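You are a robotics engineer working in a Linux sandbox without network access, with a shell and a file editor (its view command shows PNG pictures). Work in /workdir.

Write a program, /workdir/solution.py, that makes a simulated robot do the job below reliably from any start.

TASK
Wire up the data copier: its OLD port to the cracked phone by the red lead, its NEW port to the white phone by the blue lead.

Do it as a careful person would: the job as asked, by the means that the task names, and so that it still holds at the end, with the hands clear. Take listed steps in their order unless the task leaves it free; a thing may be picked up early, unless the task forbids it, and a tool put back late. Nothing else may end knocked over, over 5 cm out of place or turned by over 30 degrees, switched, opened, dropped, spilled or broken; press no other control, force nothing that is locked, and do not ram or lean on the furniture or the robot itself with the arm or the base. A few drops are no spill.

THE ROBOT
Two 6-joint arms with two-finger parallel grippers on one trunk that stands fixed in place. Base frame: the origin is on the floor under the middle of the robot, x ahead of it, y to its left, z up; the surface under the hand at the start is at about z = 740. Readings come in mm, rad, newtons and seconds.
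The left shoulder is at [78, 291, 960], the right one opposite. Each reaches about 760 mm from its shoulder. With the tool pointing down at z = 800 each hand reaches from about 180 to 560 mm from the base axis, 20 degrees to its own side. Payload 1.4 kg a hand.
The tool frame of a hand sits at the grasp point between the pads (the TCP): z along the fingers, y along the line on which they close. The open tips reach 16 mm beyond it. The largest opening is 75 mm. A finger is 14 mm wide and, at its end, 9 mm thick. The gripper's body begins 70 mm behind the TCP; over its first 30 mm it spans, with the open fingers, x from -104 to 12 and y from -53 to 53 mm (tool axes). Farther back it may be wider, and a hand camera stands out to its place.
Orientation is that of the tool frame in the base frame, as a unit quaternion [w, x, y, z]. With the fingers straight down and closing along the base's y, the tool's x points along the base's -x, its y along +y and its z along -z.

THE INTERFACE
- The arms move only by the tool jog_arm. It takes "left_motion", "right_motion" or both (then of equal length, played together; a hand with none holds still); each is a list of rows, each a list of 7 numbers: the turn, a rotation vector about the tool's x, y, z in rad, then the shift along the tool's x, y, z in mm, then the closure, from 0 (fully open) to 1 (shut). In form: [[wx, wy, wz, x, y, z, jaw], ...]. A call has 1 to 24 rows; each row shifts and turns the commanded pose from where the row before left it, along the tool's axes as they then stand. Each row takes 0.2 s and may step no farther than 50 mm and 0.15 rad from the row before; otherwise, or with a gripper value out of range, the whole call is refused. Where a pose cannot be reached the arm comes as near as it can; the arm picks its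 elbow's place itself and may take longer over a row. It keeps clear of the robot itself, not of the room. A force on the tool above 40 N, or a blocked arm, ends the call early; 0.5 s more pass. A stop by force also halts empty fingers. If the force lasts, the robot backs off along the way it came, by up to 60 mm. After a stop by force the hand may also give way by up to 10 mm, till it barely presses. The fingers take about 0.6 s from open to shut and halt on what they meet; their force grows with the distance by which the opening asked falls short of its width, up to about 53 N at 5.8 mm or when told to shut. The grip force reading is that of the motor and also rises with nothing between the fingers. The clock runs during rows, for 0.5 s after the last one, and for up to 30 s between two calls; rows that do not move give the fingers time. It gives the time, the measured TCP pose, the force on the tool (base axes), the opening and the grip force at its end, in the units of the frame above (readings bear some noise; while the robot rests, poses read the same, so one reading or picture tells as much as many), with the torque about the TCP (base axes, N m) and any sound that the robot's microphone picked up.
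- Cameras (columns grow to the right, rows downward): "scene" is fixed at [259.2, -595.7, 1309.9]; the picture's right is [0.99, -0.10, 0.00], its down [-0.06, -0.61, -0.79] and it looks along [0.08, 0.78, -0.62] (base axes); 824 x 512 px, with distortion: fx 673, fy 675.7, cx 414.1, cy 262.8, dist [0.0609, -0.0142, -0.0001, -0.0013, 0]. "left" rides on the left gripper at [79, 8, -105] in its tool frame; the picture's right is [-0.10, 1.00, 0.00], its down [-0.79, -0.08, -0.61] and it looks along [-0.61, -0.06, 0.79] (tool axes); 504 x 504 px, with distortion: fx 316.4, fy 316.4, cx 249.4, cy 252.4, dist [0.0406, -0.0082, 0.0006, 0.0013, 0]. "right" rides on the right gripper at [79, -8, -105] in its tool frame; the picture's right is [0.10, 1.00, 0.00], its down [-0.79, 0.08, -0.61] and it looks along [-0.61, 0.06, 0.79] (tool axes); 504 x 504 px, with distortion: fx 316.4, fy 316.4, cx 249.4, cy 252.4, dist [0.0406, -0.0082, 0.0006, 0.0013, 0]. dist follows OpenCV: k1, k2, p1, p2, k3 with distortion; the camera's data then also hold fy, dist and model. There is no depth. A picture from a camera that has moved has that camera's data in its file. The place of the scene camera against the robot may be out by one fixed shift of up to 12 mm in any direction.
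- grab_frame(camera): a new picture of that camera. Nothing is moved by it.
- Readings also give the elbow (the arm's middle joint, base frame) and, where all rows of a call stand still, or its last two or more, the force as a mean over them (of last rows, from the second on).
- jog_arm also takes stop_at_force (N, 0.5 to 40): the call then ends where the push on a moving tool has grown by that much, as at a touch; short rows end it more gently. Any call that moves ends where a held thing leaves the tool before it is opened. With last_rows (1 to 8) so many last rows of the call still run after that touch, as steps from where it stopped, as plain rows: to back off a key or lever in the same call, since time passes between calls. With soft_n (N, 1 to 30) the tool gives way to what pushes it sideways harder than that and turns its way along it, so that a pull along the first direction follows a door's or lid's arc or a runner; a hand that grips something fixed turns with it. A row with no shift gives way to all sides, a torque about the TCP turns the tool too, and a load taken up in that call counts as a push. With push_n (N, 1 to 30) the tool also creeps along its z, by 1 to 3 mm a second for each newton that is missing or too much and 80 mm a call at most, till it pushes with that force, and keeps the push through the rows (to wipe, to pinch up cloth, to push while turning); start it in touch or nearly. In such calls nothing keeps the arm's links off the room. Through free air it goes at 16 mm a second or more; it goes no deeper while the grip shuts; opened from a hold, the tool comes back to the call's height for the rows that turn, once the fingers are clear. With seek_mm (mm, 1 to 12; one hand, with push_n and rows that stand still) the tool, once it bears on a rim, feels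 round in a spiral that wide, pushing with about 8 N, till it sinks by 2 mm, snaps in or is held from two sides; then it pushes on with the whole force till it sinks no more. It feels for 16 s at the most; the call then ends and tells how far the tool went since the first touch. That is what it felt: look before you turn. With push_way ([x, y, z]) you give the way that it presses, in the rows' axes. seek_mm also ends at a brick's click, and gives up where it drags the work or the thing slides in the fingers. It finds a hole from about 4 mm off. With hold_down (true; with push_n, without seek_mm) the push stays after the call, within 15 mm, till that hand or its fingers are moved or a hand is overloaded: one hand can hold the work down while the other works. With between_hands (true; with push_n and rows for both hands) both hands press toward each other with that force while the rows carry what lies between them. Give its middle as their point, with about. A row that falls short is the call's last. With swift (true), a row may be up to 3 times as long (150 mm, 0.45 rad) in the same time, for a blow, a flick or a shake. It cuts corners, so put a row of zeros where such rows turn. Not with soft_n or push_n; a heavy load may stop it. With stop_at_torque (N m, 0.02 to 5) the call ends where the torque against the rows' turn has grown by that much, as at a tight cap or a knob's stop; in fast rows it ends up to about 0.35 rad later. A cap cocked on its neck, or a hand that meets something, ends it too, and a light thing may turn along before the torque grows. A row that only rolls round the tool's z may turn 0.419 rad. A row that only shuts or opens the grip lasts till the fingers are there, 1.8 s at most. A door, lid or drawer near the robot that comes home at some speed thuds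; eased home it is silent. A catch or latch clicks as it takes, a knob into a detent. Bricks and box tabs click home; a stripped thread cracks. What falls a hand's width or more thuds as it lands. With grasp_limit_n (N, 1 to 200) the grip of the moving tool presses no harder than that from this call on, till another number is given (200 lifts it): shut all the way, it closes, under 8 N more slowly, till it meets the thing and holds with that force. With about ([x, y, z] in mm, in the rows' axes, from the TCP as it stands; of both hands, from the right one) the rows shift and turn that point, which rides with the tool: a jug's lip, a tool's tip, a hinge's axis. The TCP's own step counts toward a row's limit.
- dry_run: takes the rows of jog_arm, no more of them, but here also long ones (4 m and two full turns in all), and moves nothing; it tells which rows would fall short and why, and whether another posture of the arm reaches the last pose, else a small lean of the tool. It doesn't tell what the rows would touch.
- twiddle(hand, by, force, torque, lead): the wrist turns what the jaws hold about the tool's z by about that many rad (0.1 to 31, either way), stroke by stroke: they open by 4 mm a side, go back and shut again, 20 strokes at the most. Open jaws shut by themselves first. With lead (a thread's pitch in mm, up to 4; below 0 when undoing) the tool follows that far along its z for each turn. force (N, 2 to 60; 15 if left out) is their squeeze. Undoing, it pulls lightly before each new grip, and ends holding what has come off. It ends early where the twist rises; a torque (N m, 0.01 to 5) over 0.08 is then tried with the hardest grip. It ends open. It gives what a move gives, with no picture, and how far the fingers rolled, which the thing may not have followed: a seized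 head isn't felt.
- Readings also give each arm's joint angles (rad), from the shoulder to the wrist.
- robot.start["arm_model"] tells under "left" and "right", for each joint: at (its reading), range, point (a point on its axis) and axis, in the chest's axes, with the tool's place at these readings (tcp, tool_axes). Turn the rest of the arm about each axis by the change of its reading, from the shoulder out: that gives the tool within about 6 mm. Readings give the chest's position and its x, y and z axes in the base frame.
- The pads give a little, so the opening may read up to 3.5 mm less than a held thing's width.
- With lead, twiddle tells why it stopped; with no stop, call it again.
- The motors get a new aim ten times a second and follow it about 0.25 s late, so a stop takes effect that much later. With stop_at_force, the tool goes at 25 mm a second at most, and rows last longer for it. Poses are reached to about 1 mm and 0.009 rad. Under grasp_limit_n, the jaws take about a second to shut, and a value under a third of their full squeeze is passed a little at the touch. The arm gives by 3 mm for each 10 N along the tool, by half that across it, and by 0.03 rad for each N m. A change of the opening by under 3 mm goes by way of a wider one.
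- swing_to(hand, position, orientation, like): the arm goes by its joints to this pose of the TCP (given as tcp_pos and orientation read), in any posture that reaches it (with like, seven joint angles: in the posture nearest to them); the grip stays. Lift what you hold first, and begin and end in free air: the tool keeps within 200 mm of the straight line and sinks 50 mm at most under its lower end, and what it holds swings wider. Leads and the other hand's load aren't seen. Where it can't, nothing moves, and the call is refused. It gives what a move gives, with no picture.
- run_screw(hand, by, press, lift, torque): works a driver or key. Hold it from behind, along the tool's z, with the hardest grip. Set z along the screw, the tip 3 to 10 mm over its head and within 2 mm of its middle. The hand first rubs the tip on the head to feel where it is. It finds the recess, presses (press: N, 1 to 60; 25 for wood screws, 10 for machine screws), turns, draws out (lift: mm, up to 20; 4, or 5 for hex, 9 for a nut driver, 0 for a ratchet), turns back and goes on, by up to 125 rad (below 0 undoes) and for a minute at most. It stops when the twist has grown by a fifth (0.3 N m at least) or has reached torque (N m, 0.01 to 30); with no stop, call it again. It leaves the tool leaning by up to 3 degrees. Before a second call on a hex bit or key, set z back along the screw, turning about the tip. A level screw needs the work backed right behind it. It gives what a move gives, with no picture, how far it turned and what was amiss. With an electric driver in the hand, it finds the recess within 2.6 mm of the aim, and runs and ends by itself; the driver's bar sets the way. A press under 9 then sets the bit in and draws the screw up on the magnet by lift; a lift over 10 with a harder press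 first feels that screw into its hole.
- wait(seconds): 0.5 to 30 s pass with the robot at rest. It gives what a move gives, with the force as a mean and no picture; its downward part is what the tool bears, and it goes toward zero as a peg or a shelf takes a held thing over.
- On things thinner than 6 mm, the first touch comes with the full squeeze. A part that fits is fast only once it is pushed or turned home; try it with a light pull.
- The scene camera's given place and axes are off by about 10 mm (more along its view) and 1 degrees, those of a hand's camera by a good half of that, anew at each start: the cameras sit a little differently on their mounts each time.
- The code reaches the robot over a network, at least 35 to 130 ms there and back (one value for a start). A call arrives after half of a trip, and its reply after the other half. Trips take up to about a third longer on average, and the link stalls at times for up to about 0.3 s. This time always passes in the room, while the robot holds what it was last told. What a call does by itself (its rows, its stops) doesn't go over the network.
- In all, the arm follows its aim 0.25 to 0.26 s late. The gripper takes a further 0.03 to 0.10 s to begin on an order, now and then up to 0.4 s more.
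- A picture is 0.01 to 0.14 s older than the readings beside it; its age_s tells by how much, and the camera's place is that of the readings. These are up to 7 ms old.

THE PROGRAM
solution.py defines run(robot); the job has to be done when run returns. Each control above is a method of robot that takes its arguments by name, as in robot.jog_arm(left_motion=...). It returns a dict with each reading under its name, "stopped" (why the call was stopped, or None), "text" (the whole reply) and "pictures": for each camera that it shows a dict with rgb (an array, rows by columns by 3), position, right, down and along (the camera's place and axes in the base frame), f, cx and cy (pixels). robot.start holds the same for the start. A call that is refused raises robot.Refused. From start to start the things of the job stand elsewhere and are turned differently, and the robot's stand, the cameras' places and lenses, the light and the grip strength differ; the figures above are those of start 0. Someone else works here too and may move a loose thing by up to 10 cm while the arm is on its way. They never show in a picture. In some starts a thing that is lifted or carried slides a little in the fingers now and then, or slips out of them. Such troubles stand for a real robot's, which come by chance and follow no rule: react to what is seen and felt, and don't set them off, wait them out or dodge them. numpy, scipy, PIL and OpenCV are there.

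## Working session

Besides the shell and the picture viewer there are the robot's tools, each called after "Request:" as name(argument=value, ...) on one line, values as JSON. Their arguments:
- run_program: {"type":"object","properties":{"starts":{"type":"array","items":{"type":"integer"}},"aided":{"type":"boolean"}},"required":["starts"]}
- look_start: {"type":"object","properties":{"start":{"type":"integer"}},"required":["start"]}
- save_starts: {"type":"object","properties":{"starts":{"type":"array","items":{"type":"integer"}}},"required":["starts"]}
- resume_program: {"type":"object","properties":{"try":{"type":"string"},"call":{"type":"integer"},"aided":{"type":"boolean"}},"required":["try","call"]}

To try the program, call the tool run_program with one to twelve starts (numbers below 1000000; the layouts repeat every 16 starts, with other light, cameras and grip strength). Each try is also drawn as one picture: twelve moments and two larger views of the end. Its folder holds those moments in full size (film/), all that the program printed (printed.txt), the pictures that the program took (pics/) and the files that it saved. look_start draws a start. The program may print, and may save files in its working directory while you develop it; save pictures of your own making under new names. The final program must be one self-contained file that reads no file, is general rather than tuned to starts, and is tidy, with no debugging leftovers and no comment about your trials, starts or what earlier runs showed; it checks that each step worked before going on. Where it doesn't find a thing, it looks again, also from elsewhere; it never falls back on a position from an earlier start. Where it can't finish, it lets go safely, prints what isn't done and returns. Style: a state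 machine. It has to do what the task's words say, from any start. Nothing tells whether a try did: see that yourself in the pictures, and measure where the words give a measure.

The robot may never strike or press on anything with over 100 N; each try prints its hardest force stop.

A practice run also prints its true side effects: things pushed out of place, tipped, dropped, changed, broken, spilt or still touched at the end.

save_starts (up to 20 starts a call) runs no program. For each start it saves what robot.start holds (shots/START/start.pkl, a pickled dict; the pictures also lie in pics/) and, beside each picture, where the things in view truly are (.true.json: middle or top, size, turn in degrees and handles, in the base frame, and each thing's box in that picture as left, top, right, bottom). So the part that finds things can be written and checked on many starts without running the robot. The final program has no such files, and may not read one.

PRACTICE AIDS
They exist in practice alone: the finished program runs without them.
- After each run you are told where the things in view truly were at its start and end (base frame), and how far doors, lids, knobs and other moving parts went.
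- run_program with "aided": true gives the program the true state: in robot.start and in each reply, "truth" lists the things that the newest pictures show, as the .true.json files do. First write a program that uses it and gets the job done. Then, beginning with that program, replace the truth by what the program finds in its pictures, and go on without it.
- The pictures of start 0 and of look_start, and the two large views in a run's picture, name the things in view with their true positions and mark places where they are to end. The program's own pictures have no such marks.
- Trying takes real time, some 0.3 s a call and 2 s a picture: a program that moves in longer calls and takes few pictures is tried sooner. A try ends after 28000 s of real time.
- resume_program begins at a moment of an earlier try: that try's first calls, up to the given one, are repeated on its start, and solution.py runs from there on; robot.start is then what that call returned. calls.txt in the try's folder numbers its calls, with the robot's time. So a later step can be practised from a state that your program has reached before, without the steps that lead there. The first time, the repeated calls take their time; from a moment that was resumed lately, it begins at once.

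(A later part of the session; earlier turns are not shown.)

```bash
cd /workdir && cat vis.py models.py arm.py dev.py trace.py.txt ev.sh
```

```text
import numpy as np, cv2
from scipy.spatial import ConvexHull
from scipy.spatial.transform import Rotation as Rot

TABLE_Z = 740.0
DEGREE = np.pi / 180
TABLE_COLOUR = np.array([99, 131, 106], np.float32)  # pictures are balanced so that the green table looks like this

def rotation(vector):
    return cv2.Rodrigues(np.asarray(vector, float))[0]

def rotvec(matrix):
    return Rot.from_matrix(matrix).as_rotvec()

def frame(position=(0, 0, 0), axes=np.eye(3)):
    pose = np.eye(4)
    pose[:3, :3], pose[:3, 3] = axes, position
    return pose

def axes_from(rows):
    """The rotation whose x, y and z axes are nearest to these three vectors."""
    return Rot.from_matrix(np.array(rows, float).T).as_matrix()

def inverse(pose):
    return frame(-pose[:3, :3].T @ pose[:3, 3], pose[:3, :3].T)

def apply(pose, points):
    return np.asarray(points, float) @ pose[:3, :3].T + pose[:3, 3]

def nudge(pose, step):
    """The pose shifted by step[:3] and turned by step[3:], both in its own axes."""
    return pose @ frame(step[:3], rotation(step[3:]))

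def offset(pose, other):
    """The step that nudges pose into other."""
    between = inverse(pose) @ other
    return np.r_[between[:3, 3], rotvec(between[:3, :3])]

def level(x, y, z, yaw):
    return frame((x, y, z), rotation((0, 0, yaw)))

def yaw_of(pose):
    return float(np.arctan2(pose[1, 0], pose[0, 0]))

TABLE, UNKNOWN, METAL, BLACK, SCREEN, WHITE, RED, BLUE, FINGER, IGNORE = range(10)

def contrast_table():
    """For each pair of finishes, the mix of R, G and B that is higher on the first."""
    mix = np.zeros((10, 10, 3))
    def rule(firsts, seconds, weights):
        for a in firsts:
            for b in seconds:
                mix[a, b], mix[b, a] = weights, np.negative(weights)
    grey = (1 / 3, 1 / 3, 1 / 3)
    rule([WHITE, METAL], [BLACK, FINGER], grey)
    rule([WHITE], [SCREEN], grey)
    rule([UNKNOWN], [FINGER], grey)
    rule([TABLE], [METAL, WHITE, SCREEN], (-0.8, 1.3, -0.5))
    rule([TABLE], [BLACK, FINGER], (-0.5, 1.2, -0.2))
    rule([RED], [TABLE, UNKNOWN, METAL, BLACK, SCREEN, WHITE, FINGER, BLUE], (0.6, -0.4, -0.2))
    rule([BLUE], [TABLE, UNKNOWN, METAL, BLACK, SCREEN, WHITE, FINGER], (-0.4, -0.35, 0.75))
    return mix

CONTRAST = contrast_table()

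def box(xs, ys, zs, corner=0.0, bevel=0.0, upright=2):
    """Vertices of a box, its edges along one axis rounded by corner, the others by bevel."""
    spans = np.sort(np.array([xs, ys, zs], float), axis=1)
    a, b = [axis for axis in range(3) if axis != upright]
    arc = np.linspace(0, np.pi / 2, 4 if corner > 3 else 3 if corner else 1)
    levels = [(bevel, 0), (0.29 * bevel, 0.29 * bevel), (0, bevel)] if bevel else [(0, 0)]
    points = []
    for inset, drop in levels:
        for height in (spans[upright, 0] + drop, spans[upright, 1] - drop):
            for i, j in ((0, 0), (0, 1), (1, 0), (1, 1)):
                for angle in arc:
                    point = np.full(3, height)
                    point[a] = spans[a, i] + (1 - 2 * i) * (corner - (corner - inset) * np.cos(angle))
                    point[b] = spans[b, j] + (1 - 2 * j) * (corner - (corner - inset) * np.sin(angle))
                    points.append(point)
    return np.array(points)

class Solid:
    def __init__(self, vertices, finish, weight=1.0):
        self.vertices, self.finish, self.weight = np.asarray(vertices, float), finish, weight
        self.planes = np.unique(ConvexHull(self.vertices).equations.round(5), axis=0)

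class Picture:
    def __init__(self, shot):
        lens = np.array([[shot['f'], 0, shot['cx']], [0, shot.get('fy', shot['f']), shot['cy']], [0, 0, 1.]])
        self.focal, self.centre = lens[[0, 1], [0, 1]], lens[:2, 2]
        self.size = np.array(shot['rgb'].shape[1::-1])
        maps = cv2.initUndistortRectifyMap(lens, np.asarray(shot.get('dist', [0] * 5), float), None, lens, tuple(self.size), cv2.CV_32FC1)
        self.rgb = cv2.remap(np.asarray(shot['rgb'], np.float32), *maps, cv2.INTER_CUBIC, borderMode=cv2.BORDER_REPLICATE)
        self.rgb = cv2.GaussianBlur(self.rgb, (0, 0), 0.6)
        red, green, blue = cv2.split(self.rgb)
        table = (green > 1.12 * red) & (green > 1.05 * blue) & (green > 25)
        if table.mean() > 0.03:
            self.rgb *= TABLE_COLOUR / np.median(self.rgb[table], axis=0)
        self.told = frame(shot['position'], axes_from([shot['right'], shot['down'], shot['along']]))
        red, green, blue = cv2.split(self.rgb)
        self.masks = {RED: (red > 1.65 * green + 8) & (red > 1.65 * blue + 8), BLUE: (blue > 1.5 * red + 8) & (blue > 1.22 * green + 6)}
    def project(self, points):
        return points[:, :2] / points[:, 2:] * self.focal + self.centre
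    def rays(self, pixels):
        pixels = np.asarray(pixels, float).reshape(-1, 2)
        return np.c_[(pixels - self.centre) / self.focal, np.ones(len(pixels))]
    def sample(self, pixels):
        pixels = pixels.astype(np.float32)
        return cv2.remap(self.rgb, pixels[..., 0], pixels[..., 1], cv2.INTER_LINEAR, borderMode=cv2.BORDER_REPLICATE)

def cast(picture, camera, things, pixels):
    """What each pixel shows: the index of the thing and of its solid, its finish and its depth."""
    rays = picture.rays(pixels)
    sink = -(rays @ camera[2, :3])
    depth = np.where(sink > 0.02, (camera[2, 3] - TABLE_Z + 0.3) / np.maximum(sink, 0.02), 1e5)
    finish = np.where(depth < 1e5, TABLE, UNKNOWN)
    owner = np.full((len(rays), 2), -1)
    for t, (solids, pose) in enumerate(things):
        to_thing = inverse(pose) @ camera
        to_camera, ways = inverse(to_thing), rays @ to_thing[:3, :3].T
        for s, solid in enumerate(solids):
            corners = apply(to_camera, solid.vertices)
            near = np.arange(len(rays))
            if corners[:, 2].max() < 1: continue
            if corners[:, 2].min() > 1:
                outline = picture.project(corners)
                near = np.flatnonzero(((pixels >= outline.min(0)) & (pixels <= outline.max(0))).all(1))
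            slope = ways[near] @ solid.planes[:, :3].T
            reach = -(solid.planes[:, :3] @ to_thing[:3, 3] + solid.planes[:, 3]) / np.where(slope == 0, 1e-9, slope)
            enter, leave = np.where(slope < 0, reach, 0).max(1), np.where(slope >= 0, reach, 1e6).min(1)
            hit = (enter <= leave) & (enter < depth[near])
            depth[near[hit]], finish[near[hit]], owner[near[hit]] = enter[hit], solid.finish, (t, s)
    return owner, finish, depth

def outline_points(picture, camera, things, wanted, spacing=3.0):
    """Points on the visible outlines of the wanted things, with the contrast that each should show."""
    found = []
    for t in wanted:
        solids, pose = things[t]
        to_camera = inverse(camera) @ pose
        for s, solid in enumerate(solids):
            corners = apply(to_camera, solid.vertices)
            if not solid.weight or corners[:, 2].min() < 15:
                continue
            flat = picture.project(corners)
            ring = cv2.convexHull(flat.astype(np.float32), returnPoints=False).ravel()
            after = np.roll(ring, -1)
            sides = flat[after] - flat[ring]
            lengths = np.maximum(np.linalg.norm(sides, axis=1), 1e-6)
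            ends = np.cumsum(lengths)
            marks = np.arange(spacing / 2, min(ends[-1], 4000), spacing)
            k = np.searchsorted(ends, marks)
            share = 1 - (ends[k] - marks) / lengths[k]
            z0, z1 = corners[ring[k], 2], corners[after[k], 2]
            share = (share * z0 / (share * z0 + (1 - share) * z1))[:, None]
            local = solid.vertices[ring[k]] * (1 - share) + solid.vertices[after[k]] * share
            normal = np.c_[sides[k, 1], -sides[k, 0]] / lengths[k, None]
            found.append(np.c_[local, picture.project(apply(to_camera, local)), normal, np.tile([t, s, solid.weight], (len(k), 1)), ring[k], after[k], share])
    found = np.vstack(found) if found else np.zeros((0, 13))
    found = found[((found[:, 3:5] > 4) & (found[:, 3:5] < picture.size - 5)).all(1)]
    pixel, normal, n = found[:, 3:5], found[:, 5:7], len(found)
    along = normal[:, ::-1] * (1, -1)
    probes = [pixel - 0.3 * normal, pixel + 0.3 * normal, pixel + 0.3 * normal + 1.5 * along, pixel + 0.3 * normal - 1.5 * along, pixel + 3 * normal, pixel - 3 * normal]
    owner, finish, depth = cast(picture, camera, things, np.vstack(probes))
    owner, finish, depth = owner.reshape(6, n, 2), finish.reshape(6, n), depth.reshape(6, n)
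    finish[(finish == TABLE) & (depth > depth[0] + 260)] = UNKNOWN
    mix = CONTRAST[finish[0], finish[1]]
    keep = (owner[0] == found[:, 7:9]).all(1) & mix.any(1) & (finish[2] == finish[1]) & (finish[3] == finish[1])
    keep &= ~((owner[1:, :, 0] != owner[0, :, 0]) & (owner[1:, :, 0] >= 0) & (depth[1:] < depth[0] - 3)).any(0)
    for colour, mask in picture.masks.items():
        stray = cv2.dilate(mask.astype(np.uint8), np.ones((5, 5), np.uint8))[pixel[:, 1].round().astype(int), pixel[:, 0].round().astype(int)] > 0
        keep &= ~stray | (finish == colour).any(0)
    found[(finish[4] != finish[1]) | (finish[5] != finish[0]), 9] *= 0.4
    found = found[keep]
    return dict(local=found[:, :3], pixel=found[:, 3:5], normal=found[:, 5:7], thing=found[:, 7].astype(int), solid=found[:, 8].astype(int), weight=found[:, 9], mix=mix[keep], bary=found[:, 10:13])

def find_edges(picture, points, reach):
    """For each outline point, how far along its normal the edge lies, and how sure that is."""
    steps = np.arange(-reach - 1, reach + 1.01, 0.5)
    normal = points['normal']
    line = points['pixel'][:, None] + steps[None, :, None] * normal[:, None]
    along = (normal[:, ::-1] * (1, -1))[:, None]
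    colours = (picture.sample(line) + picture.sample(line + along) + picture.sample(line - along)) / 3
    profile = np.einsum('nkc,nc->nk', colours, points['mix'])
    fall, steps = profile[:, :-2] - profile[:, 2:], steps[1:-1]
    peak = (fall[:, 1:-1] >= fall[:, :-2]) & (fall[:, 1:-1] > fall[:, 2:])
    score = np.where(peak, np.clip(fall[:, 1:-1], 0, 25), 0) * np.exp(-(steps[1:-1] / reach) ** 2)
    k, n = score.argmax(1) + 1, np.arange(len(fall))
    before, top, after = fall[n, k - 1], fall[n, k], fall[n, k + 1]
    shift = steps[k] + 0.25 * (before - after) / np.minimum(before - 2 * top + after, -1e-6)
    sure = np.where(score.max(1) > 0, np.clip((top - 2.0) / 6.0, 0, 1), 0)
    return np.where(sure > 0, shift, 0), sure

def edge_slopes(picture, points_in_camera, normal):
    """How the edge's place along its normal changes as the point moves in the camera's axes."""
    x, y, z = points_in_camera.T
    n = normal * picture.focal
    return np.c_[n[:, 0] / z, n[:, 1] / z, -(n[:, 0] * x + n[:, 1] * y) / z ** 2]

def best_shift(picture, points, reach):
    """The shift in the picture at which the outline fits best."""
    smooth = cv2.GaussianBlur(picture.rgb, (0, 0), 1.2)
    gx, gy = cv2.Sobel(smooth, -1, 1, 0, scale=0.125), cv2.Sobel(smooth, -1, 0, 1, scale=0.125)
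    r = int(reach)
    gx, gy = [cv2.copyMakeBorder(g, r, r, r, r, cv2.BORDER_CONSTANT) for g in (gx, gy)]
    total = np.zeros((2 * r + 1, 2 * r + 1), np.float32)
    for (u, v), (nx, ny), mix in zip(points['pixel'].round().astype(int), points['normal'].astype(np.float32), points['mix'].astype(np.float32)):
        window = np.s_[v:v + 2 * r + 1, u:u + 2 * r + 1]
        dx, dy = gx[window] @ mix, gy[window] @ mix
        total += np.clip(-(dx * nx + dy * ny) - np.abs(dx * ny - dy * nx), 0, 5)
    v, u = np.unravel_index(total.argmax(), total.shape)
    return np.array([u - r, v - r])
from vis import *
from collections import namedtuple

def span(middle, half):
    return middle - half, middle + half

def copier_solids():
    """Origin: on the table under the middle of the port face; x points into the device."""
    solids = [Solid(box((0, 88.8), span(0, 64.8), (0, 59.9), 1.5, 1.5), BLACK, 0.5),
              Solid(box((-0.05, 0), span(0, 63.4), (2.0, 58.6)), WHITE)]
    for y, colour in ((32, RED), (-32, BLUE)):
        solids += [Solid(box((-0.1, 0), span(y, 25.0), (21.1, 56.6), 2.8, upright=0), colour),
                   Solid(box((-0.15, 0), span(y, 22.9), (23.2, 54.5), 1.5, upright=0), WHITE),
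                   Solid(box((-0.2, 0), span(y, 6.7), span(38.8, 2.9)), BLACK, 3),
                   Solid(box((-0.2, 0), span(y, 15), (3.5, 20.2)), IGNORE, 0),
                   Solid(box((3.7, 29.3), span(y, 24.7), (59.9, 60), 2.5), colour)]
    return solids

def phone_solids(finish):
    """A phone in its holder. Origin: on the table under its port; x points into the phone."""
    solids = [Solid(box((6.5, 153.6), span(0, 45.5), (0, 6.2)), METAL, 0.3),
              Solid(box((14.5, 140), span(0, 29.5), (6.2, 27.2)), BLACK),
              Solid(box((0, 155.5), span(0, 37.8), (27.2, 40.6), 9.9, 1.5), finish),
              Solid(box((3.8, 149.8), span(0, 34.1), (40.6, 40.7)), SCREEN)]
    if finish == BLACK:
        solids += [Solid(box((-0.1, 0), span(0, 5.8), span(33.7, 3.0)), WHITE, 3),
                   Solid(box((-0.2, 0), span(0, 4.3), span(33.7, 1.3)), BLACK, 3)]
    else:
        solids += [Solid(box((-0.2, 0), span(0, 5.0), span(33.7, 1.85)), BLACK, 5)]
    for side in (1, -1):
        solids += [Solid(box((66.3, 104.8), (side * 38.2, side * 44.7), (6.2, 37.3)), BLACK),
                   Solid(box((69.4, 91.3), (side * 45.5, side * 67.7), (0, 3.2)), METAL)]
    return solids

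def plate_solids():
    """The plate on which the arms stand, in the chest's frame; its front is cut into pieces that fit into a view."""
    heights = (-166, -102)
    front = [Solid(box((145, 162), span(y, 35), heights), BLACK, 0.3) for y in range(-385, 420, 70)]
    return [Solid(box((-160, 145), span(0, 420), heights), BLACK, 0)] + front

PlugKind = namedtuple('PlugKind', 'length width height shell_length shell_width shell_height grip')
WIDE = PlugKind(30, 17, 9, 10, 12, 4.5, 21)
SMALL = PlugKind(26, 13, 8, 8, 8.3, 2.6, 11)

def plug_solids(kind, colour):
    """Origin: the middle of the shoulder between body and metal shell; x points to the tip."""
    turn = np.arange(10) * np.pi / 5
    def rod(x0, r0, x1, r1):
        return np.vstack([np.c_[np.full(10, x), r * np.cos(turn), r * np.sin(turn)] for x, r in ((x0, r0), (x1, r1))])
    return [Solid(box((-kind.length, 0), span(0, kind.width / 2), span(0, kind.height / 2), 2.4, 2.4, upright=0), colour),
            Solid(box((0, kind.shell_length), span(0, kind.shell_width / 2), span(0, kind.shell_height / 2)), METAL, 0.3),
            Solid(rod(-kind.length, 3.3, -kind.length - 8, 2.5), colour, 0.5),
            Solid(rod(-kind.length - 8, 2.6, -kind.length - 14, 3.0), colour, 0)]

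FINGER_SECTIONS = [(16, 7, -5.3, 2.7), (-11, 7, -26, 7.4), (-55, 7, -57, 25.2), (-58, 7, -104, 25)]

def hand_solids(opening):
    """The fingers, from sections (z, rear x, front x, thickness), and the gripper's body, in the tool frame."""
    solids = [Solid(box((-104, 12), (-65, 65), (-110, -55)), IGNORE, 0)]
    for side in (1, -1):
        for i in range(3):
            corners = [(x, side * (opening / 2 + y), z) for z, rear, front, thick in FINGER_SECTIONS[i:i + 2]
                       for x in (rear, front) for y in (0, thick)]
            solids.append(Solid(corners, FINGER, (1, 0.3, 0)[i]))
    return solids
from vis import *
class Chain:
    """Forward and inverse kinematics of one arm."""
    def __init__(self, start, side):
        model = start['arm_model'][side]
        self.live = [i for i, (low, high) in enumerate(model['range']) if high > low]
        chest = frame(start['chest position'], axes_from(start['chest axes']))
        self.points = apply(chest, np.array(model['point'])[self.live])
        self.axes = np.array(model['axis'])[self.live] @ chest[:3, :3].T
        self.axes /= np.linalg.norm(self.axes, axis=1)[:, None]
        self.zero = np.array(model['at'])[self.live]
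        self.limits = np.array(model['range'])[self.live]
        self.tool = chest @ frame(model['tcp'], axes_from(model['tool_axes']))
    def walk(self, joints):
        moved, points, axes = np.eye(4), [], []
        for point, axis, angle in zip(self.points, self.axes, joints - self.zero):
            points.append(apply(moved, point))
            axes.append(moved[:3, :3] @ axis)
            turn = rotation(axis * angle)
            moved = moved @ frame(point - turn @ point, turn)
        return moved @ self.tool, np.array(points), np.array(axes)
    def pose(self, joints):
        return self.walk(joints)[0]
    def jacobian(self, joints):
        """The tool's pose and its motion, in its own axes, for each joint's turn."""
        tool, points, axes = self.walk(joints)
        return tool, np.hstack([np.cross(axes, tool[:3, 3] - points) @ tool[:3, :3], axes @ tool[:3, :3]]).T
    def facing(self, point):
        """A middling posture whose arm points toward this place."""
        now, wanted = self.tool[:2, 3] - self.points[0, :2], point[:2] - self.points[0, :2]
        turn = np.arctan2(now[0] * wanted[1] - now[1] * wanted[0], now @ wanted)
        return np.array([self.zero[0] + turn * self.axes[0, 2], 0.6, 1.6, 0.5, 1.57, 0.0])
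    def solve(self, target, guess):
        joints, scale = np.array(guess, float), np.array([1, 1, 1, 200, 200, 200])
        for _ in range(30):
            tool, slopes = self.jacobian(joints)
            error, slopes = offset(tool, target) * scale, slopes * scale[:, None]
            if np.abs(error).max() < 0.01:
                break
            step = np.linalg.solve(slopes.T @ slopes + 25 * np.eye(6), slopes.T @ error)
            joints += step * min(1, 0.3 / np.abs(step).max())
        return joints, float(np.abs(error).max())
class Spy:
    def __init__(s,robot):
        s.r=robot;s.start=robot.start;s.Refused=robot.Refused;s.log=[('start',robot.start)];s.n=0;s.truth={};s.last=robot.start
    def __getattr__(s,name):
        def call(**k):
            r=getattr(s.r,name)(**k);r['args']=k;s.log.append((name,r));s.n+=bool(r.get('pictures'))
            for t in r.get('truth',[]):s.truth[t['name']]=t
            if 'left_width' in r:s.last=r
            if r.get('stopped') or r.get('heard'):trace('  !!',(r.get('stopped') or '').replace('stopped in ','').replace('the commanded pose is now the measured one',''),r.get('heard') or '')
            for l in r['text'].split('\n'):
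                if 'out of reach' in l:trace('  !!',l[:200])
            return r
        return call
plain_run=run
def thaw(robot,run,call):
    """The job as it stood at that call of an earlier run."""
    import glob
    return thaw2(pickle.load(open(f'/workdir/runs/{run}/states.pkl','rb'))[call],robot)
def thaw2(st,robot=None):
    j=Job.__new__(Job);vars(j).update(st['job']);j.robot=robot;j.world=w=World.__new__(World);vars(w).update(st['world'])
    w.chains={}
    for k,v in st['chains'].items():w.chains[k]=Chain.__new__(Chain);vars(w.chains[k]).update(v)
    j.hands={}
    for k,v in st['hands'].items():j.hands[k]=Hand(robot,w,k);vars(j.hands[k]).update(v)
    j.grip=j.grip and Grip(*j.grip);j.faults=[Grip(*g) for g in getattr(j,'faults',[])]
    return j,st['state']
def run(robot):
    trace.spy=Spy(robot);trace.out=open('dev.txt','w')
    try: plain_run(trace.spy)
    finally: pickle.dump(trace.spy.log,open('log.pkl','wb'));pickle.dump(trace.states,open('states.pkl','wb'));trace('END t',trace.spy.last['t'],'cpu',time.process_time());trace.out.close()
import pickle, time, numpy as np
np.set_printoptions(precision=1,suppress=True,linewidth=200)
def deg(v): return np.asarray(v)*[1,1,1,57.3,57.3,57.3]
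class Trace:
    spy=None;fit=None;score=None;route=None;out=None
    def __call__(s,*a):
        if s.spy: print(f'c{len(s.spy.log)-1} p{s.spy.n}',*[round(x,2) if isinstance(x,float) else x for x in a],file=s.out,flush=True)
        else: print(*a)
    states={}
    def state(s,j,state):
        import copy
        s('STATE',state.__name__,j.name)
        if not s.spy:return
        job={k:v for k,v in vars(j).items() if k not in('robot','world','hands')};job['grip']=j.grip and tuple(j.grip);job['faults']=[tuple(g) for g in j.faults]
        s.states[len(s.spy.log)-1]=copy.deepcopy(dict(state=state.__name__,job=job,world={k:v for k,v in vars(j.world).items() if k!='chains'},chains={k:vars(c) for k,c in j.world.chains.items()},hands={k:{a:b for a,b in vars(h).items() if a not in('robot','world','chain')} for k,h in j.hands.items()}))
    def truth(s,name):
        t=s.spy and s.spy.truth.get(name);return t and(*t['centre'],(t.get('yaw',0)+270)%360-180,t.get('tilt'))
    def plug(s,w,name):
        k=PLUGS[name].kind;P=w.pose(name)
        s('   ',name,apply(P,((k.shell_length-k.length-8)/2,0,0)),Rot.from_matrix(P[:3,:3]).as_euler('ZYX',degrees=True),s.truth(name) or '')
    def grip(s,j):
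        T=j.grip.tool;s('  grip',j.name,j.grip.side,'tilt',round(np.degrees(np.arcsin(-T[2,0]))),'turn',round(np.degrees(np.arctan2(-T[0,1],T[1,1]))),'stranded',j.stranded)
    def held(s,j):
        w=j.world;H=w.poses[j.name];r=s.spy.last
        s('   tip',deg(offset(w.port(j.name),w.tool()@H@frame((PLUGS[j.name].kind.shell_length,0,0)))),'H',H[[0,2],3],round(np.degrees(np.arctan2(H[2,0],-H[0,0])),1),s.fit[2],s.score,'F',(np.array(r[w.side+'_contact_force'])@w.poses['copier'][:3,:3]).round(),(s.truth(j.name) or [''])[-1])
trace=Trace()
#!/bin/bash
# key events of a run
for d in runs/$1$([[ $1 == *start* ]] || echo "*"); do echo "== $d"; grep -E "${2:-SETBACK|STATE (tow|set_down|recover|draw|inspect)|grip |!!|plate|home|slid|surprise|not reg|END|lay at|tow to}" $d/dev.txt | grep -v "STATE tow" | cut -c1-150 | sed -E 's/np.float64//g'; done
```

Request:
run_program(starts=[12,13,0,2], aided=true)

```text
start 12: the program ran to its end; ended at 387 s after 216 calls; force stops 0; side effects: none; picture: runs/022_start12/film.png
truly, at the start (base frame, mm): red data lead middle [488.0, 168.0, 742.0]; wide red plug middle [427.0, 70.0, 744.0], turned -160.0 degrees; small red plug middle [578.0, 102.0, 744.0], turned -178.0 degrees; blue data lead middle [226.0, -46.0, 742.0]; wide blue plug middle [317.0, 26.0, 744.0], turned -103.0 degrees; small blue plug middle [303.0, -128.0, 744.0], turned -85.0 degrees; mailer left inner wall middle [164.0, -267.0, 741.0], turned to 0.0 degrees (shut 90.0, open 0.0); mailer left wall top middle [139.0, -292.0, 741.0], turned to 0.0 degrees (shut 90.0, open 0.0); mailer left outer wall middle [114.0, -318.0, 741.0], turned to -0.0 degrees (shut 90.0, open 0.0)
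truly, at the end (base frame, mm): red data lead middle [453.0, 57.0, 762.0]; wide red plug middle [458.0, -59.0, 779.0], turned -135.0 degrees; small red plug middle [566.0, 49.0, 774.0], turned -135.0 degrees; blue data lead middle [297.0, -99.0, 762.0]; wide blue plug middle [412.0, -104.0, 779.0], turned -135.0 degrees; small blue plug middle [304.0, -212.0, 774.0], turned -135.0 degrees; mailer lid middle [146.0, -535.0, 741.0], turned to -0.0 degrees (shut 90.0, open 0.0); mailer right lid wing middle [67.0, -614.0, 741.0], turned to 0.0 degrees (shut 90.0, open 0.0); mailer back wall middle [84.0, -473.0, 741.0], turned to -0.0 degrees (shut 90.0, open 0.0); mailer tuck flap middle [205.0, -594.0, 741.0], turned to -0.0 degrees (shut 90.0, open 0.0); mailer right back ear middle [-2.0, -557.0, 741.0], turned to 0.0 degrees (shut 90.0, open 0.0); mailer leaflet middle [278.0, -738.0, 873.0], turned -135.0 degrees; mailer left lid wing middle [224.0, -457.0, 741.0], turned to 0.0 degrees (shut 90.0, open 0.0); mailer right outer wall middle [-72.0, -503.0, 741.0], turned to -0.0 degrees (shut 90.0, open 0.0); mailer right wall top middle [-97.0, -528.0, 741.0], turned to 0.0 degrees (shut 90.0, open 0.0); mailer right inner wall middle [-122.0, -553.0, 741.0], turned to 0.0 degrees (shut 90.0, open 0.0)
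truly, parts that move: mailer left inner wall turns from 90 (shut) to 0 (open) degrees: 0 at the start, 0 to 0 on the way, 0 at the end; mailer left wall top turns from 90 (shut) to 0 (open) degrees: 0 at the start, 0 to 0 on the way, 0 at the end; mailer left outer wall turns from 90 (shut) to 0 (open) degrees: -0 at the start, -0 to -0 on the way, -0 at the end; mailer left back ear turns from 90 (shut) to 0 (open) degrees: 0 at the start, 0 to 0 on the way, 0 at the end; mailer left lid wing turns from 90 (shut) to 0 (open) degrees: 0 at the start, 0 to 0 on the way, 0 at the end; mailer back wall turns from 90 (shut) to 0 (open) degrees: -0 at the start, -0 to -0 on the way, -0 at the end; mailer lid turns from 90 (shut) to 0 (open) degrees: -0 at the start, -0 to -0 on the way, -0 at the end; mailer right lid wing turns from 90 (shut) to 0 (open) degrees: 0 at the start, 0 to 0 on the way, 0 at the end
All four plugs are home.

start 13: the program ran to its end; ended at 464 s after 248 calls; force stops 0; side effects: none; picture: runs/022_start13/film.png
truly, at the start (base frame, mm): red data lead middle [471.0, 98.0, 742.0]; wide red plug middle [462.0, -18.0, 744.0], turned -133.0 degrees; small red plug middle [582.0, 80.0, 744.0], turned -151.0 degrees; blue data lead middle [247.0, -48.0, 742.0]; wide blue plug middle [362.0, -61.0, 744.0], turned -148.0 degrees; small blue plug middle [243.0, -160.0, 744.0], turned -130.0 degrees; mailer left inner wall middle [129.0, -303.0, 741.0], turned to 0.0 degrees (shut 90.0, open 0.0)
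truly, at the end (base frame, mm): red data lead middle [415.0, 18.0, 760.0]; wide red plug middle [420.0, -94.0, 777.0], turned -131.0 degrees; small red plug middle [531.0, 14.0, 774.0], turned -135.0 degrees; blue data lead middle [263.0, -133.0, 764.0]; wide blue plug middle [377.0, -139.0, 779.0], turned -135.0 degrees; small blue plug middle [269.0, -248.0, 775.0], turned -135.0 degrees; mailer lid middle [111.0, -570.0, 741.0], turned to -0.0 degrees (shut 90.0, open 0.0); mailer back wall middle [49.0, -509.0, 741.0], turned to -0.0 degrees (shut 90.0, open 0.0); mailer right lid wing middle [32.0, -649.0, 741.0], turned to 0.0 degrees (shut 90.0, open 0.0); mailer tuck flap middle [170.0, -630.0, 741.0], turned to -0.0 degrees (shut 90.0, open 0.0); mailer right back ear middle [-37.0, -592.0, 741.0], turned to 0.0 degrees (shut 90.0, open 0.0); mailer left lid wing middle [189.0, -492.0, 741.0], turned to 0.0 degrees (shut 90.0, open 0.0); mailer left back ear middle [133.0, -423.0, 741.0], turned to 0.0 degrees (shut 90.0, open 0.0); mailer leaflet middle [243.0, -773.0, 873.0], turned -135.0 degrees; mailer right outer wall middle [-107.0, -538.0, 741.0], turned to -0.0 degrees (shut 90.0, open 0.0); mailer right wall top middle [-132.0, -563.0, 741.0], turned to 0.0 degrees (shut 90.0, open 0.0)
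truly, parts that move: mailer left inner wall turns from 90 (shut) to 0 (open) degrees: 0 at the start, 0 to 0 on the way, 0 at the end; mailer left back ear turns from 90 (shut) to 0 (open) degrees: 0 at the start, 0 to 0 on the way, 0 at the end; mailer left lid wing turns from 90 (shut) to 0 (open) degrees: 0 at the start, 0 to 0 on the way, 0 at the end; mailer lid turns from 90 (shut) to 0 (open) degrees: -0 at the start, -0 to -0 on the way, -0 at the end; mailer tuck flap turns from 90 (shut) to 0 (open) degrees: -0 at the start, -0 to -0 on the way, -0 at the end; mailer left wall top turns from 90 (shut) to 0 (open) degrees: 0 at the start, 0 to 0 on the way, 0 at the end; mailer left outer wall turns from 90 (shut) to 0 (open) degrees: -0 at the start, -0 to -0 on the way, -0 at the end; mailer back wall turns from 90 (shut) to 0 (open) degrees: -0 at the start, -0 to -0 on the way, -0 at the end
wide blue plug: the hand does not get to the plug
small blue plug: the plug is not seen in the fingers
All four plugs are home.

start 0: the program ran to its end; ended at 413 s after 227 calls; force stops 0; side effects: none; picture: runs/022_start0/film.png
truly, at the start (base frame, mm): red data lead middle [439.0, 135.0, 742.0]; wide red plug middle [395.0, 28.0, 744.0], turned -151.0 degrees; small red plug middle [539.0, 83.0, 744.0], turned -169.0 degrees; blue data lead middle [267.0, -18.0, 742.0]; wide blue plug middle [362.0, -83.0, 744.0], turned -176.0 degrees; small blue plug middle [211.0, -116.0, 744.0], turned -158.0 degrees; mailer left inner wall middle [164.0, -267.0, 741.0], turned to 0.0 degrees (shut 90.0, open 0.0)
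truly, at the end (base frame, mm): red data lead middle [453.0, 57.0, 765.0]; wide red plug middle [457.0, -59.0, 780.0], turned -135.0 degrees; small red plug middle [566.0, 49.0, 774.0], turned -135.0 degrees; blue data lead middle [296.0, -99.0, 765.0]; wide blue plug middle [412.0, -104.0, 779.0], turned -135.0 degrees; small blue plug middle [304.0, -212.0, 775.0], turned -135.0 degrees; mailer right lid wing middle [67.0, -614.0, 741.0], turned to 0.0 degrees (shut 90.0, open 0.0); mailer lid middle [146.0, -535.0, 741.0], turned to -0.0 degrees (shut 90.0, open 0.0); mailer right back ear middle [-2.0, -557.0, 741.0], turned to 0.0 degrees (shut 90.0, open 0.0); mailer back wall middle [84.0, -473.0, 741.0], turned to -0.0 degrees (shut 90.0, open 0.0); mailer tuck flap middle [205.0, -594.0, 741.0], turned to -0.0 degrees (shut 90.0, open 0.0); mailer leaflet middle [278.0, -738.0, 873.0], turned -135.0 degrees; mailer middle [21.0, -410.0, 741.0], turned -135.0 degrees; mailer left back ear middle [168.0, -387.0, 741.0], turned to 0.0 degrees (shut 90.0, open 0.0); mailer right inner wall middle [-122.0, -553.0, 741.0], turned to 0.0 degrees (shut 90.0, open 0.0); mailer left outer wall middle [114.0, -318.0, 741.0], turned to -0.0 degrees (shut 90.0, open 0.0)
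truly, parts that move: mailer left inner wall turns from 90 (shut) to 0 (open) degrees: 0 at the start, 0 to 0 on the way, 0 at the end; mailer left wall top turns from 90 (shut) to 0 (open) degrees: 0 at the start, 0 to 0 on the way, 0 at the end; mailer left outer wall turns from 90 (shut) to 0 (open) degrees: -0 at the start, -0 to -0 on the way, -0 at the end; mailer left back ear turns from 90 (shut) to 0 (open) degrees: 0 at the start, 0 to 0 on the way, 0 at the end; mailer back wall turns from 90 (shut) to 0 (open) degrees: -0 at the start, -0 to -0 on the way, -0 at the end; mailer lid turns from 90 (shut) to 0 (open) degrees: -0 at the start, -0 to -0 on the way, -0 at the end; mailer tuck flap turns from 90 (shut) to 0 (open) degrees: -0 at the start, -0 to -0 on the way, -0 at the end; mailer left lid wing turns from 90 (shut) to 0 (open) degrees: 0 at the start, 0 to 0 on the way, 0 at the end
All four plugs are home.

start 2: the program ran to its end; ended at 563 s after 263 calls; force stops 0; side effects: none; picture: runs/022_start2/film.png
truly, at the start (base frame, mm): red data lead middle [417.0, 81.0, 742.0]; wide red plug middle [427.0, -35.0, 744.0], turned -123.0 degrees; small red plug middle [529.0, 82.0, 744.0], turned -141.0 degrees; blue data lead middle [194.0, 8.0, 740.0]; wide blue plug middle [309.0, 16.0, 745.0], turned -137.0 degrees; small blue plug middle [211.0, -103.0, 744.0], turned -119.0 degrees
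truly, at the end (base frame, mm): red data lead middle [417.0, 21.0, 764.0]; wide red plug middle [422.0, -94.0, 779.0], turned -135.0 degrees; small red plug middle [531.0, 14.0, 774.0], turned -135.0 degrees; blue data lead middle [247.0, -68.0, 754.0]; wide blue plug middle [377.0, -139.0, 779.0], turned -135.0 degrees; small blue plug middle [185.0, -142.0, 744.0], turned -155.0 degrees; mailer lid middle [111.0, -570.0, 741.0], turned to -0.0 degrees (shut 90.0, open 0.0); mailer back wall middle [49.0, -509.0, 741.0], turned to -0.0 degrees (shut 90.0, open 0.0); mailer tuck flap middle [170.0, -630.0, 741.0], turned to -0.0 degrees (shut 90.0, open 0.0); mailer left lid wing middle [189.0, -492.0, 741.0], turned to 0.0 degrees (shut 90.0, open 0.0); mailer right lid wing middle [32.0, -649.0, 741.0], turned to 0.0 degrees (shut 90.0, open 0.0); mailer left back ear middle [133.0, -423.0, 741.0], turned to 0.0 degrees (shut 90.0, open 0.0); mailer right back ear middle [-37.0, -592.0, 741.0], turned to 0.0 degrees (shut 90.0, open 0.0); mailer middle [-14.0, -445.0, 741.0], turned -135.0 degrees; mailer leaflet middle [243.0, -773.0, 873.0], turned -135.0 degrees; mailer left outer wall middle [78.0, -353.0, 741.0], turned to -0.0 degrees (shut 90.0, open 0.0)
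truly, parts that move: mailer left inner wall turns from 90 (shut) to 0 (open) degrees: 0 at the start, 0 to 0 on the way, 0 at the end; mailer left back ear turns from 90 (shut) to 0 (open) degrees: 0 at the start, 0 to 0 on the way, 0 at the end; mailer lid turns from 90 (shut) to 0 (open) degrees: -0 at the start, -0 to -0 on the way, -0 at the end; mailer left wall top turns from 90 (shut) to 0 (open) degrees: 0 at the start, 0 to 0 on the way, 0 at the end; mailer back wall turns from 90 (shut) to 0 (open) degrees: -0 at the start, -0 to -0 on the way, -0 at the end; mailer left lid wing turns from 90 (shut) to 0 (open) degrees: 0 at the start, 0 to 0 on the way, 0 at the end; mailer left outer wall turns from 90 (shut) to 0 (open) degrees: -0 at the start, -0 to -0 on the way, -0 at the end; mailer tuck flap turns from 90 (shut) to 0 (open) degrees: -0 at the start, -0 to -0 on the way, -0 at the end
small blue plug: the plug is no longer where it was
small blue plug: the plug is no longer where it was
small blue plug: the plug is no longer where it was
small blue plug: the plug is no longer where it was
small blue plug: the plug is no longer where it was
small blue plug: the plug is no longer where it was
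small blue plug: the plug is no longer where it was
Not done: the small blue plug is not in the white phone.
```

```bash
cd /workdir; ./ev.sh 022_start13; ./ev.sh 022_start2; ./ev.sh 022_start12; ./ev.sh 022_start0
```

```text
== runs/022_start13
c3 p1 plate 34.8 0.76 [ 414.5 -133. ] [ 408.2 -120.8]
c7 p3   grip wide red plug left tilt 34 turn 0 stranded None
c39 p17   !!  snap
c47 p21   home wide red plug True 0.94 [ 0.2 -0.2  0.1 -0.3 -0.  -0.1]
c49 p22   grip small red plug left tilt 28 turn 0 stranded None
c81 p37   !!  snap
c89 p41   home small red plug True 0.94 [-0.1 -0.1  0.2 -0.2 -0.7 -0.1]
c93 p43   grip wide blue plug left tilt 34 turn 0 stranded None
c111 p52 SETBACK the hand does not get to the plug
c111 p52 STATE recover wide blue plug
c117 p54   grip wide blue plug right tilt 34 turn 0 stranded None
c159 p73   !!  snap
c167 p77   home wide blue plug True 0.94 [ 0.4 -0.   0.   0.3 -0.1 -0.1]
c169 p78   grip small blue plug left tilt 8 turn -45 stranded None
c185 p85 SETBACK the plug is not seen in the fingers
c185 p85 STATE recover small blue plug
c185 p85 STATE set_down small blue plug
c185 p85   lay at [-60.   80.  -29.7  -0.   -0.  -25. ]
c194 p88   grip small blue plug right tilt 8 turn -25 stranded None
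c224 p102   slid [ 2.1  0.   1.8 -0.  -5.8 -0. ]
c229 p104   !!  snap
c237 p108   home small blue plug True 0.94 [ 0.2  0.2  0.1  0.4 -0.5 -0.2]
c237 p108 STATE inspect small blue plug
c239 p109   home wide red plug False 0.94 [-3.  -0.4  0.   0.  -1.7  3.8]
c241 p110   home wide red plug True 0.96 [-2.3 -0.3 -0.  -0.3  0.3  2. ]
c243 p111   home small red plug True 0.93 [-0.7  0.1  0.2 -0.2 -0.6 -0.2]
c245 p112   home wide blue plug True 0.95 [-0.2 -0.1  0.   0.1 -0.3 -0.1]
c247 p113   home small blue plug True 0.95 [ 0.2 -0.   0.1  0.2 -0.7 -0. ]
c248 p113 END t 463.5 cpu 154.56
== runs/022_start2
c3 p1 plate 29.1 0.76 [ 410.5 -126.2] [ 407.5 -132.4]
c7 p3   grip wide red plug left tilt 34 turn 0 stranded None
c35 p15   !!  snap
c43 p19   home wide red plug True 0.94 [ 0.2 -0.2  0.1  0.1  0.  -0. ]
c45 p20   grip small red plug left tilt 28 turn 0 stranded None
c95 p44   !!  snap
c98 p46   slid [-2.1 -0.  -0.4 -0.  -2.9  0. ]
c103 p48   home small red plug True 0.94 [-0.2 -0.1  0.1 -0.1 -0.7 -0.1]
c109 p51   grip wide blue plug left tilt 34 turn 0 stranded None
c135 p63   !!  snap
c143 p67   home wide blue plug True 0.93 [ 0.4 -0.2  0.1 -0.2  0.  -0.2]
c145 p68   grip small blue plug right tilt -22 turn 45 stranded None
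c156 p72 SETBACK the plug is no longer where it was
c156 p72 STATE recover small blue plug
c160 p73   grip small blue plug right tilt -22 turn 45 stranded None
c168 p77 SETBACK the plug is no longer where it was
c168 p77 STATE recover small blue plug
c173 p78   grip small blue plug right tilt -22 turn 45 stranded None
c188 p84 SETBACK the plug is no longer where it was
c188 p84 STATE recover small blue plug
c191 p84   !! right hand out of reach, approached as far as the arm can: row 1 (row 1: the arm would meet the robot's body; short by 4.0 mm and 0.0 ra
c193 p85   grip small blue plug right tilt -22 turn 45 stranded None
c195 p85   !! right hand out of reach, approached as far as the arm can: row 1 (row 1: the arm would meet the robot's body; short by 5.0 mm and 0.0 ra
c206 p90 SETBACK the plug is no longer where it was
c206 p90 STATE recover small blue plug
c211 p91   grip small blue plug right tilt -22 turn 45 stranded None
c224 p96 SETBACK the plug is no longer where it was
c224 p96 STATE recover small blue plug
c228 p97   grip small blue plug right tilt -22 turn 45 stranded None
c236 p101 SETBACK the plug is no longer where it was
c236 p101 STATE recover small blue plug
c241 p102   grip small blue plug right tilt -22 turn 45 stranded None
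c254 p107 SETBACK the plug is no longer where it was
c254 p107 STATE recover small blue plug
c256 p107 STATE inspect small blue plug
c258 p108   home wide red plug True 0.95 [-0.2 -0.2 -0.   0.3  0.1  0.3]
c260 p109   home small red plug True 0.94 [-0.7  0.1  0.2 -0.3 -0.2 -0.5]
c262 p110   home wide blue plug True 0.95 [-0.  -0.1  0.   0.1  0.1 -0.1]
c263 p110 END t 563.3 cpu 159.38
== runs/022_start12
c3 p1 plate 32.7 0.56 [437.8 -87.9] [442.6 -84.6]
c7 p3   grip wide red plug left tilt 34 turn 0 stranded None
c37 p16   !!  snap
c45 p20   home wide red plug True 0.93 [ 0.   0.1  0.  -0.1 -0.  -0.3]
c47 p21   grip small red plug left tilt 28 turn 0 stranded None
c79 p36   !!  snap
c87 p40   home small red plug True 0.94 [-0.5  0.1  0.1 -0.  -1.  -0.1]
c91 p42   grip wide blue plug left tilt 15 turn 0 stranded None
c102 p47 STATE set_down wide blue plug
c102 p47   lay at [-60.    0.  -34.3   0.    0.    0. ]
c113 p51   grip wide blue plug left tilt 34 turn 0 stranded None
c139 p63   !!  snap
c147 p67   home wide blue plug True 0.93 [ 0.  -0.   0.   0.1 -0.1 -0.2]
c149 p68   grip small blue plug left tilt 22 turn -25 stranded None
c160 p73   slid [ 1.7  0.   2.4 -0.  -0.1 -0. ]
c180 p83   slid [ 1.2  0.   0.2 -0.  -4.7  0. ]
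c182 p84   surprise 4 (24, 159, 0.85) 0.5
c184 p85   surprise 4 (24, 166, 0.87) 0.5
c197 p91   !!  snap
c205 p95   home small blue plug True 0.95 [-0.1 -0.1  0.1 -0.1 -1.4  0. ]
c205 p95 STATE inspect small blue plug
c207 p96   home wide red plug True 0.93 [ 0.1  0.1  0.  -0.1 -0.1 -0. ]
c209 p97   home small red plug True 0.91 [-0.5 -0.1  0.1  0.1 -0.6 -0.3]
c213 p98   home wide blue plug True 0.95 [-0.3 -0.1  0.   0.1 -0.3 -0. ]
c215 p99   home small blue plug True 0.93 [-0.  -0.   0.1  0.3 -0.9  0.1]
c216 p99 END t 386.5 cpu 125.9
== runs/022_start0
c3 p1 plate 29.7 0.63 [455.7 -83.9] [443.4 -89.8]
c7 p3   grip wide red plug left tilt 34 turn 0 stranded None
c39 p17   !!  snap
c47 p21   home wide red plug True 0.94 [ 0.4 -0.1  0.1 -0.   0.2  0.5]
c49 p22   grip small red plug left tilt 28 turn 0 stranded None
c81 p37   !!  snap
c89 p41   home small red plug True 0.95 [-0.3 -0.1  0.1 -0.2 -1.  -0.1]
c93 p43   grip wide blue plug left tilt 34 turn 0 stranded None
c117 p54   !!  snap
c125 p58   home wide blue plug True 0.91 [ 0.5 -0.2  0.1  0.2 -0.   0.2]
c127 p59   grip wide blue plug left tilt 34 turn 0 stranded small blue plug
c136 p63 STATE draw_out wide blue plug
c139 p64   !!  pop
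c141 p65   tow to [488.  176.2 826.9]
c161 p74   !!  snap
c169 p78   home wide blue plug True 0.94 [ 0.3 -0.1  0.  -0.2 -0.2  0.3]
c171 p79   grip small blue plug right tilt 4 turn 0 stranded None
c199 p92   slid [ 0.5  0.1  1.1  0.  -9.3 -0.1]
c210 p97   !!  snap
c218 p101   home small blue plug True 0.95 [-0.1  0.2  0.1  0.4 -0.3 -0.1]
c218 p101 STATE inspect small blue plug
c220 p102   home wide red plug True 0.94 [-0.  -0.  -0.  -0.   0.6 -0. ]
c222 p103   home small red plug True 0.94 [-0.   0.1  0.3 -0.1  0.1 -0.3]
c224 p104   home wide blue plug True 0.94 [-0.2 -0.1  0.   0.  -0.4 -0.1]
c226 p105   home small blue plug True 0.95 [ 0.1 -0.1  0.1  0.2 -0.6  0.4]
c227 p105 END t 413.2 cpu 136.86
```

View /workdir/runs/022_start13/film.png

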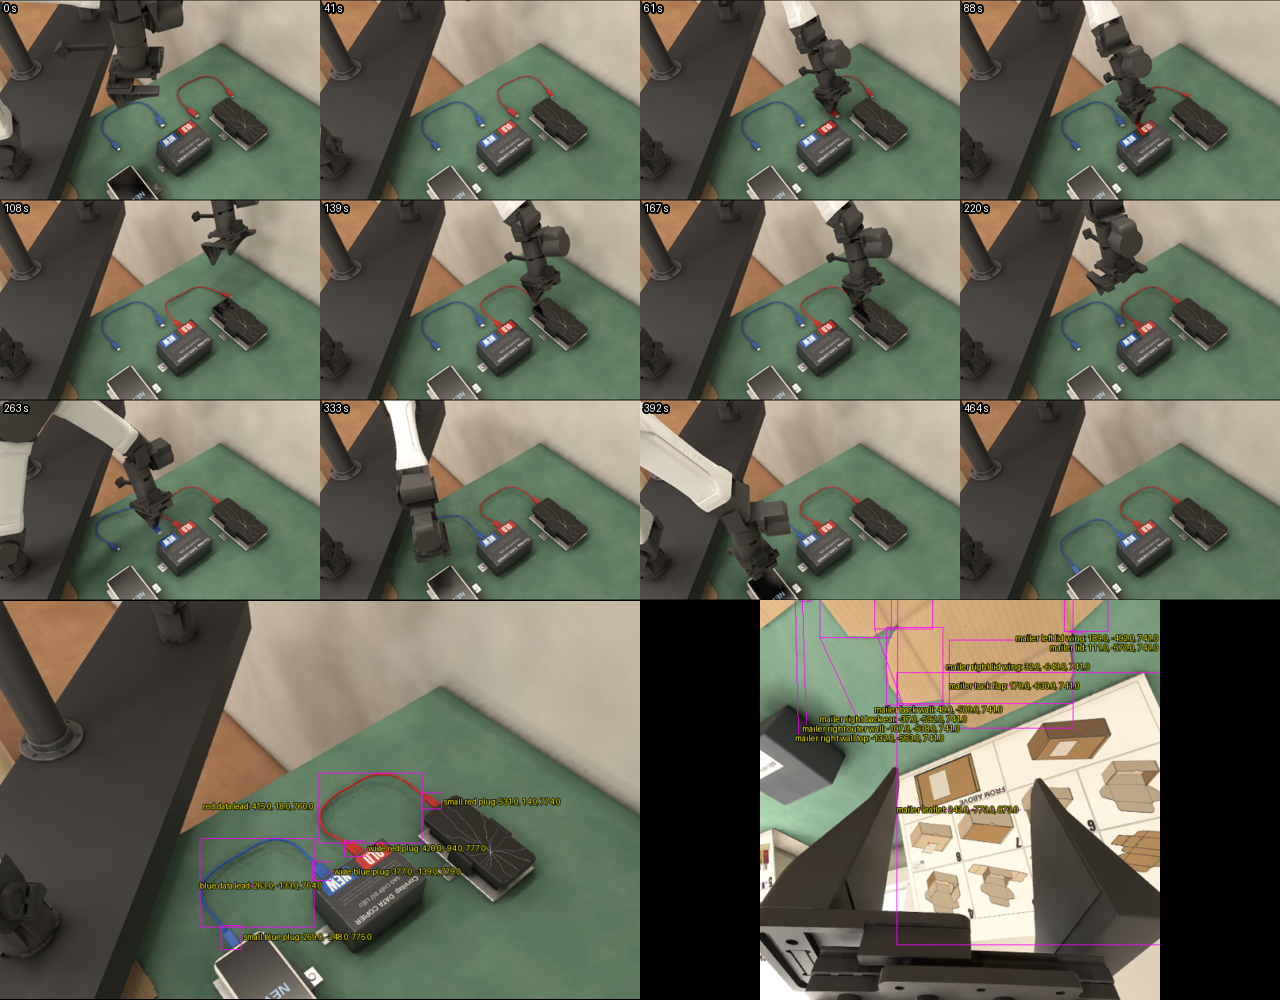

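```bash
cd /workdir && sed -n '/STATE choose small red/,/STATE choose wide blue/p' runs/022_start13/dev.txt | cut -c1-190 | head -80; python3 - <<'E'
import pickle
log=pickle.load(open('runs/022_start13/log.pkl','rb'))
last=None
for i,(n,r) in enumerate(log):
    for t in r.get('truth',[]):
        if t['name']=='wide red plug':
            v=(tuple(t['centre']),t.get('yaw'),t.get('tilt'))
            if v!=last and i>38: print(i,v)
            last=v
E
```

```text
c89 p41 STATE choose small red plug
c89 p41 STATE locate wide blue plug
c90 p41 travel left (1, np.float64(12.5)) err [ 0.4  0.   4.1  0.1  0.2 -0.1]
c91 p42  patch [230. 153.] [('wide blue plug', 0.39), ('small blue plug', 0.92)]
c91 p42     small blue plug [ 242.3 -155.4  744.1] [-40.8   0.4   0.2] (243.0, -160.0, 744.0, -40.0, 90)
c92 p42 travel left (1, np.float64(36.4)) err [ 1.4 -1.4  3.5  0.   0.6  0.3]
c93 p43  patch [244.   1.] [('wide blue plug', 0.0), ('small blue plug', 0.76)]
c93 p43  patch [312. 176.] [('wide blue plug', 0.9), ('small blue plug', 0.44)]
c93 p43  patch [121. 183.] [('wide blue plug', 0.39), ('small blue plug', 0.69)]
c93 p43     wide blue plug [360.7 -56.8 744.8] [-57.7   1.3  -0.1] (362.0, -61.0, 744.0, -58.0, 90)
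c93 p43     small blue plug [ 242.2 -156.3  744. ] [-40.9  -0.1   1.3] (243.0, -160.0, 744.0, -40.0, 90)
c93 p43   grip wide blue plug left tilt 34 turn 0 stranded None
c93 p43 STATE grasp wide blue plug
c94 p43 travel left (1, np.float64(20.8)) err [-1.2 -2.1  0.2 -0.2 -0.1 -0.1]
c95 p44   miss [ 0.5 -0.4 54.2] (6, 605, 0.9) 0.92
c95 p44     wide blue plug [360.6 -57.  744.5] [-58.4   0.4  -1. ] (362.0, -61.0, 744.0, -58.0, 90)
c97 p45   miss [ 0.8 -0.9 31.1] (6, 531, 0.94) 0.9
c97 p45     wide blue plug [360.7 -57.  744.5] [-58.7   0.3  -0.7] (362.0, -61.0, 744.0, -58.0, 90)
c99 p46   miss [ 3.2 -0.9 14.6] (6, 504, 0.89) 0.9
c99 p46     wide blue plug [360.7 -57.1 744.5] [-58.7   0.3  -1.1] (362.0, -61.0, 744.0, -58.0, 90)
c101 p47   miss [7.2 0.6 4.6] (6, 462, 0.9) 0.93
c101 p47     wide blue plug [360.9 -57.2 744.5] [-58.6  -0.1  -0.4] (362.0, -61.0, 744.0, -58.0, 90)
c103 p48   miss [7.4 1.  3.9] (6, 460, 0.91) 0.91
c103 p48     wide blue plug [360.8 -57.  744.5] [-58.4  -0.1  -0.9] (362.0, -61.0, 744.0, -58.0, 90)
c105 p49   miss [6.4 0.8 4.3] (6, 456, 0.9) 0.9
c105 p49     wide blue plug [360.5 -56.9 744.5] [-58.6   0.1  -0.6] (362.0, -61.0, 744.0, -58.0, 90)
c107 p50   miss [6.  0.8 4.1] (6, 450, 0.9) 0.92
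c107 p50     wide blue plug [360.6 -56.9 744.6] [-58.6   0.2  -0.3] (362.0, -61.0, 744.0, -58.0, 90)
c109 p51   miss [3.1 0.4 4.8] (6, 445, 0.91) 0.91
c109 p51     wide blue plug [360.6 -57.  744.5] [-58.9   0.1  -1. ] (362.0, -61.0, 744.0, -58.0, 90)
c111 p52   miss [3.1 0.6 4.3] (6, 447, 0.9) 0.9
c111 p52     wide blue plug [360.7 -57.2 744.4] [-58.5  -0.3  -1.9] (362.0, -61.0, 744.0, -58.0, 90)
c111 p52 SETBACK the hand does not get to the plug
c111 p52 STATE recover wide blue plug
c113 p52 STATE choose wide blue plug
39 ((422.0, -94.0, 779.0), -135.0, 91)
41 ((422.0, -94.0, 779.0), -135.0, 89)
45 ((422.0, -94.0, 779.0), -135.0, 90)
98 ((422.0, -94.0, 778.0), -135.0, 92)
100 ((422.0, -94.0, 777.0), -135.0, 96)
102 ((422.0, -94.0, 777.0), -135.0, 97)
104 ((422.0, -94.0, 776.0), -135.0, 98)
107 ((422.0, -94.0, 776.0), -135.0, 99)
108 ((422.0, -94.0, 776.0), -135.0, 100)
110 ((422.0, -94.0, 775.0), -135.0, 100)
113 ((422.0, -94.0, 777.0), -135.0, 96)
128 ((422.0, -94.0, 776.0), -135.0, 99)
130 ((422.0, -93.0, 776.0), -136.0, 100)
140 ((422.0, -93.0, 775.0), -135.0, 101)
141 ((420.0, -94.0, 777.0), -131.0, 97)
143 ((420.0, -94.0, 777.0), -131.0, 96)
```

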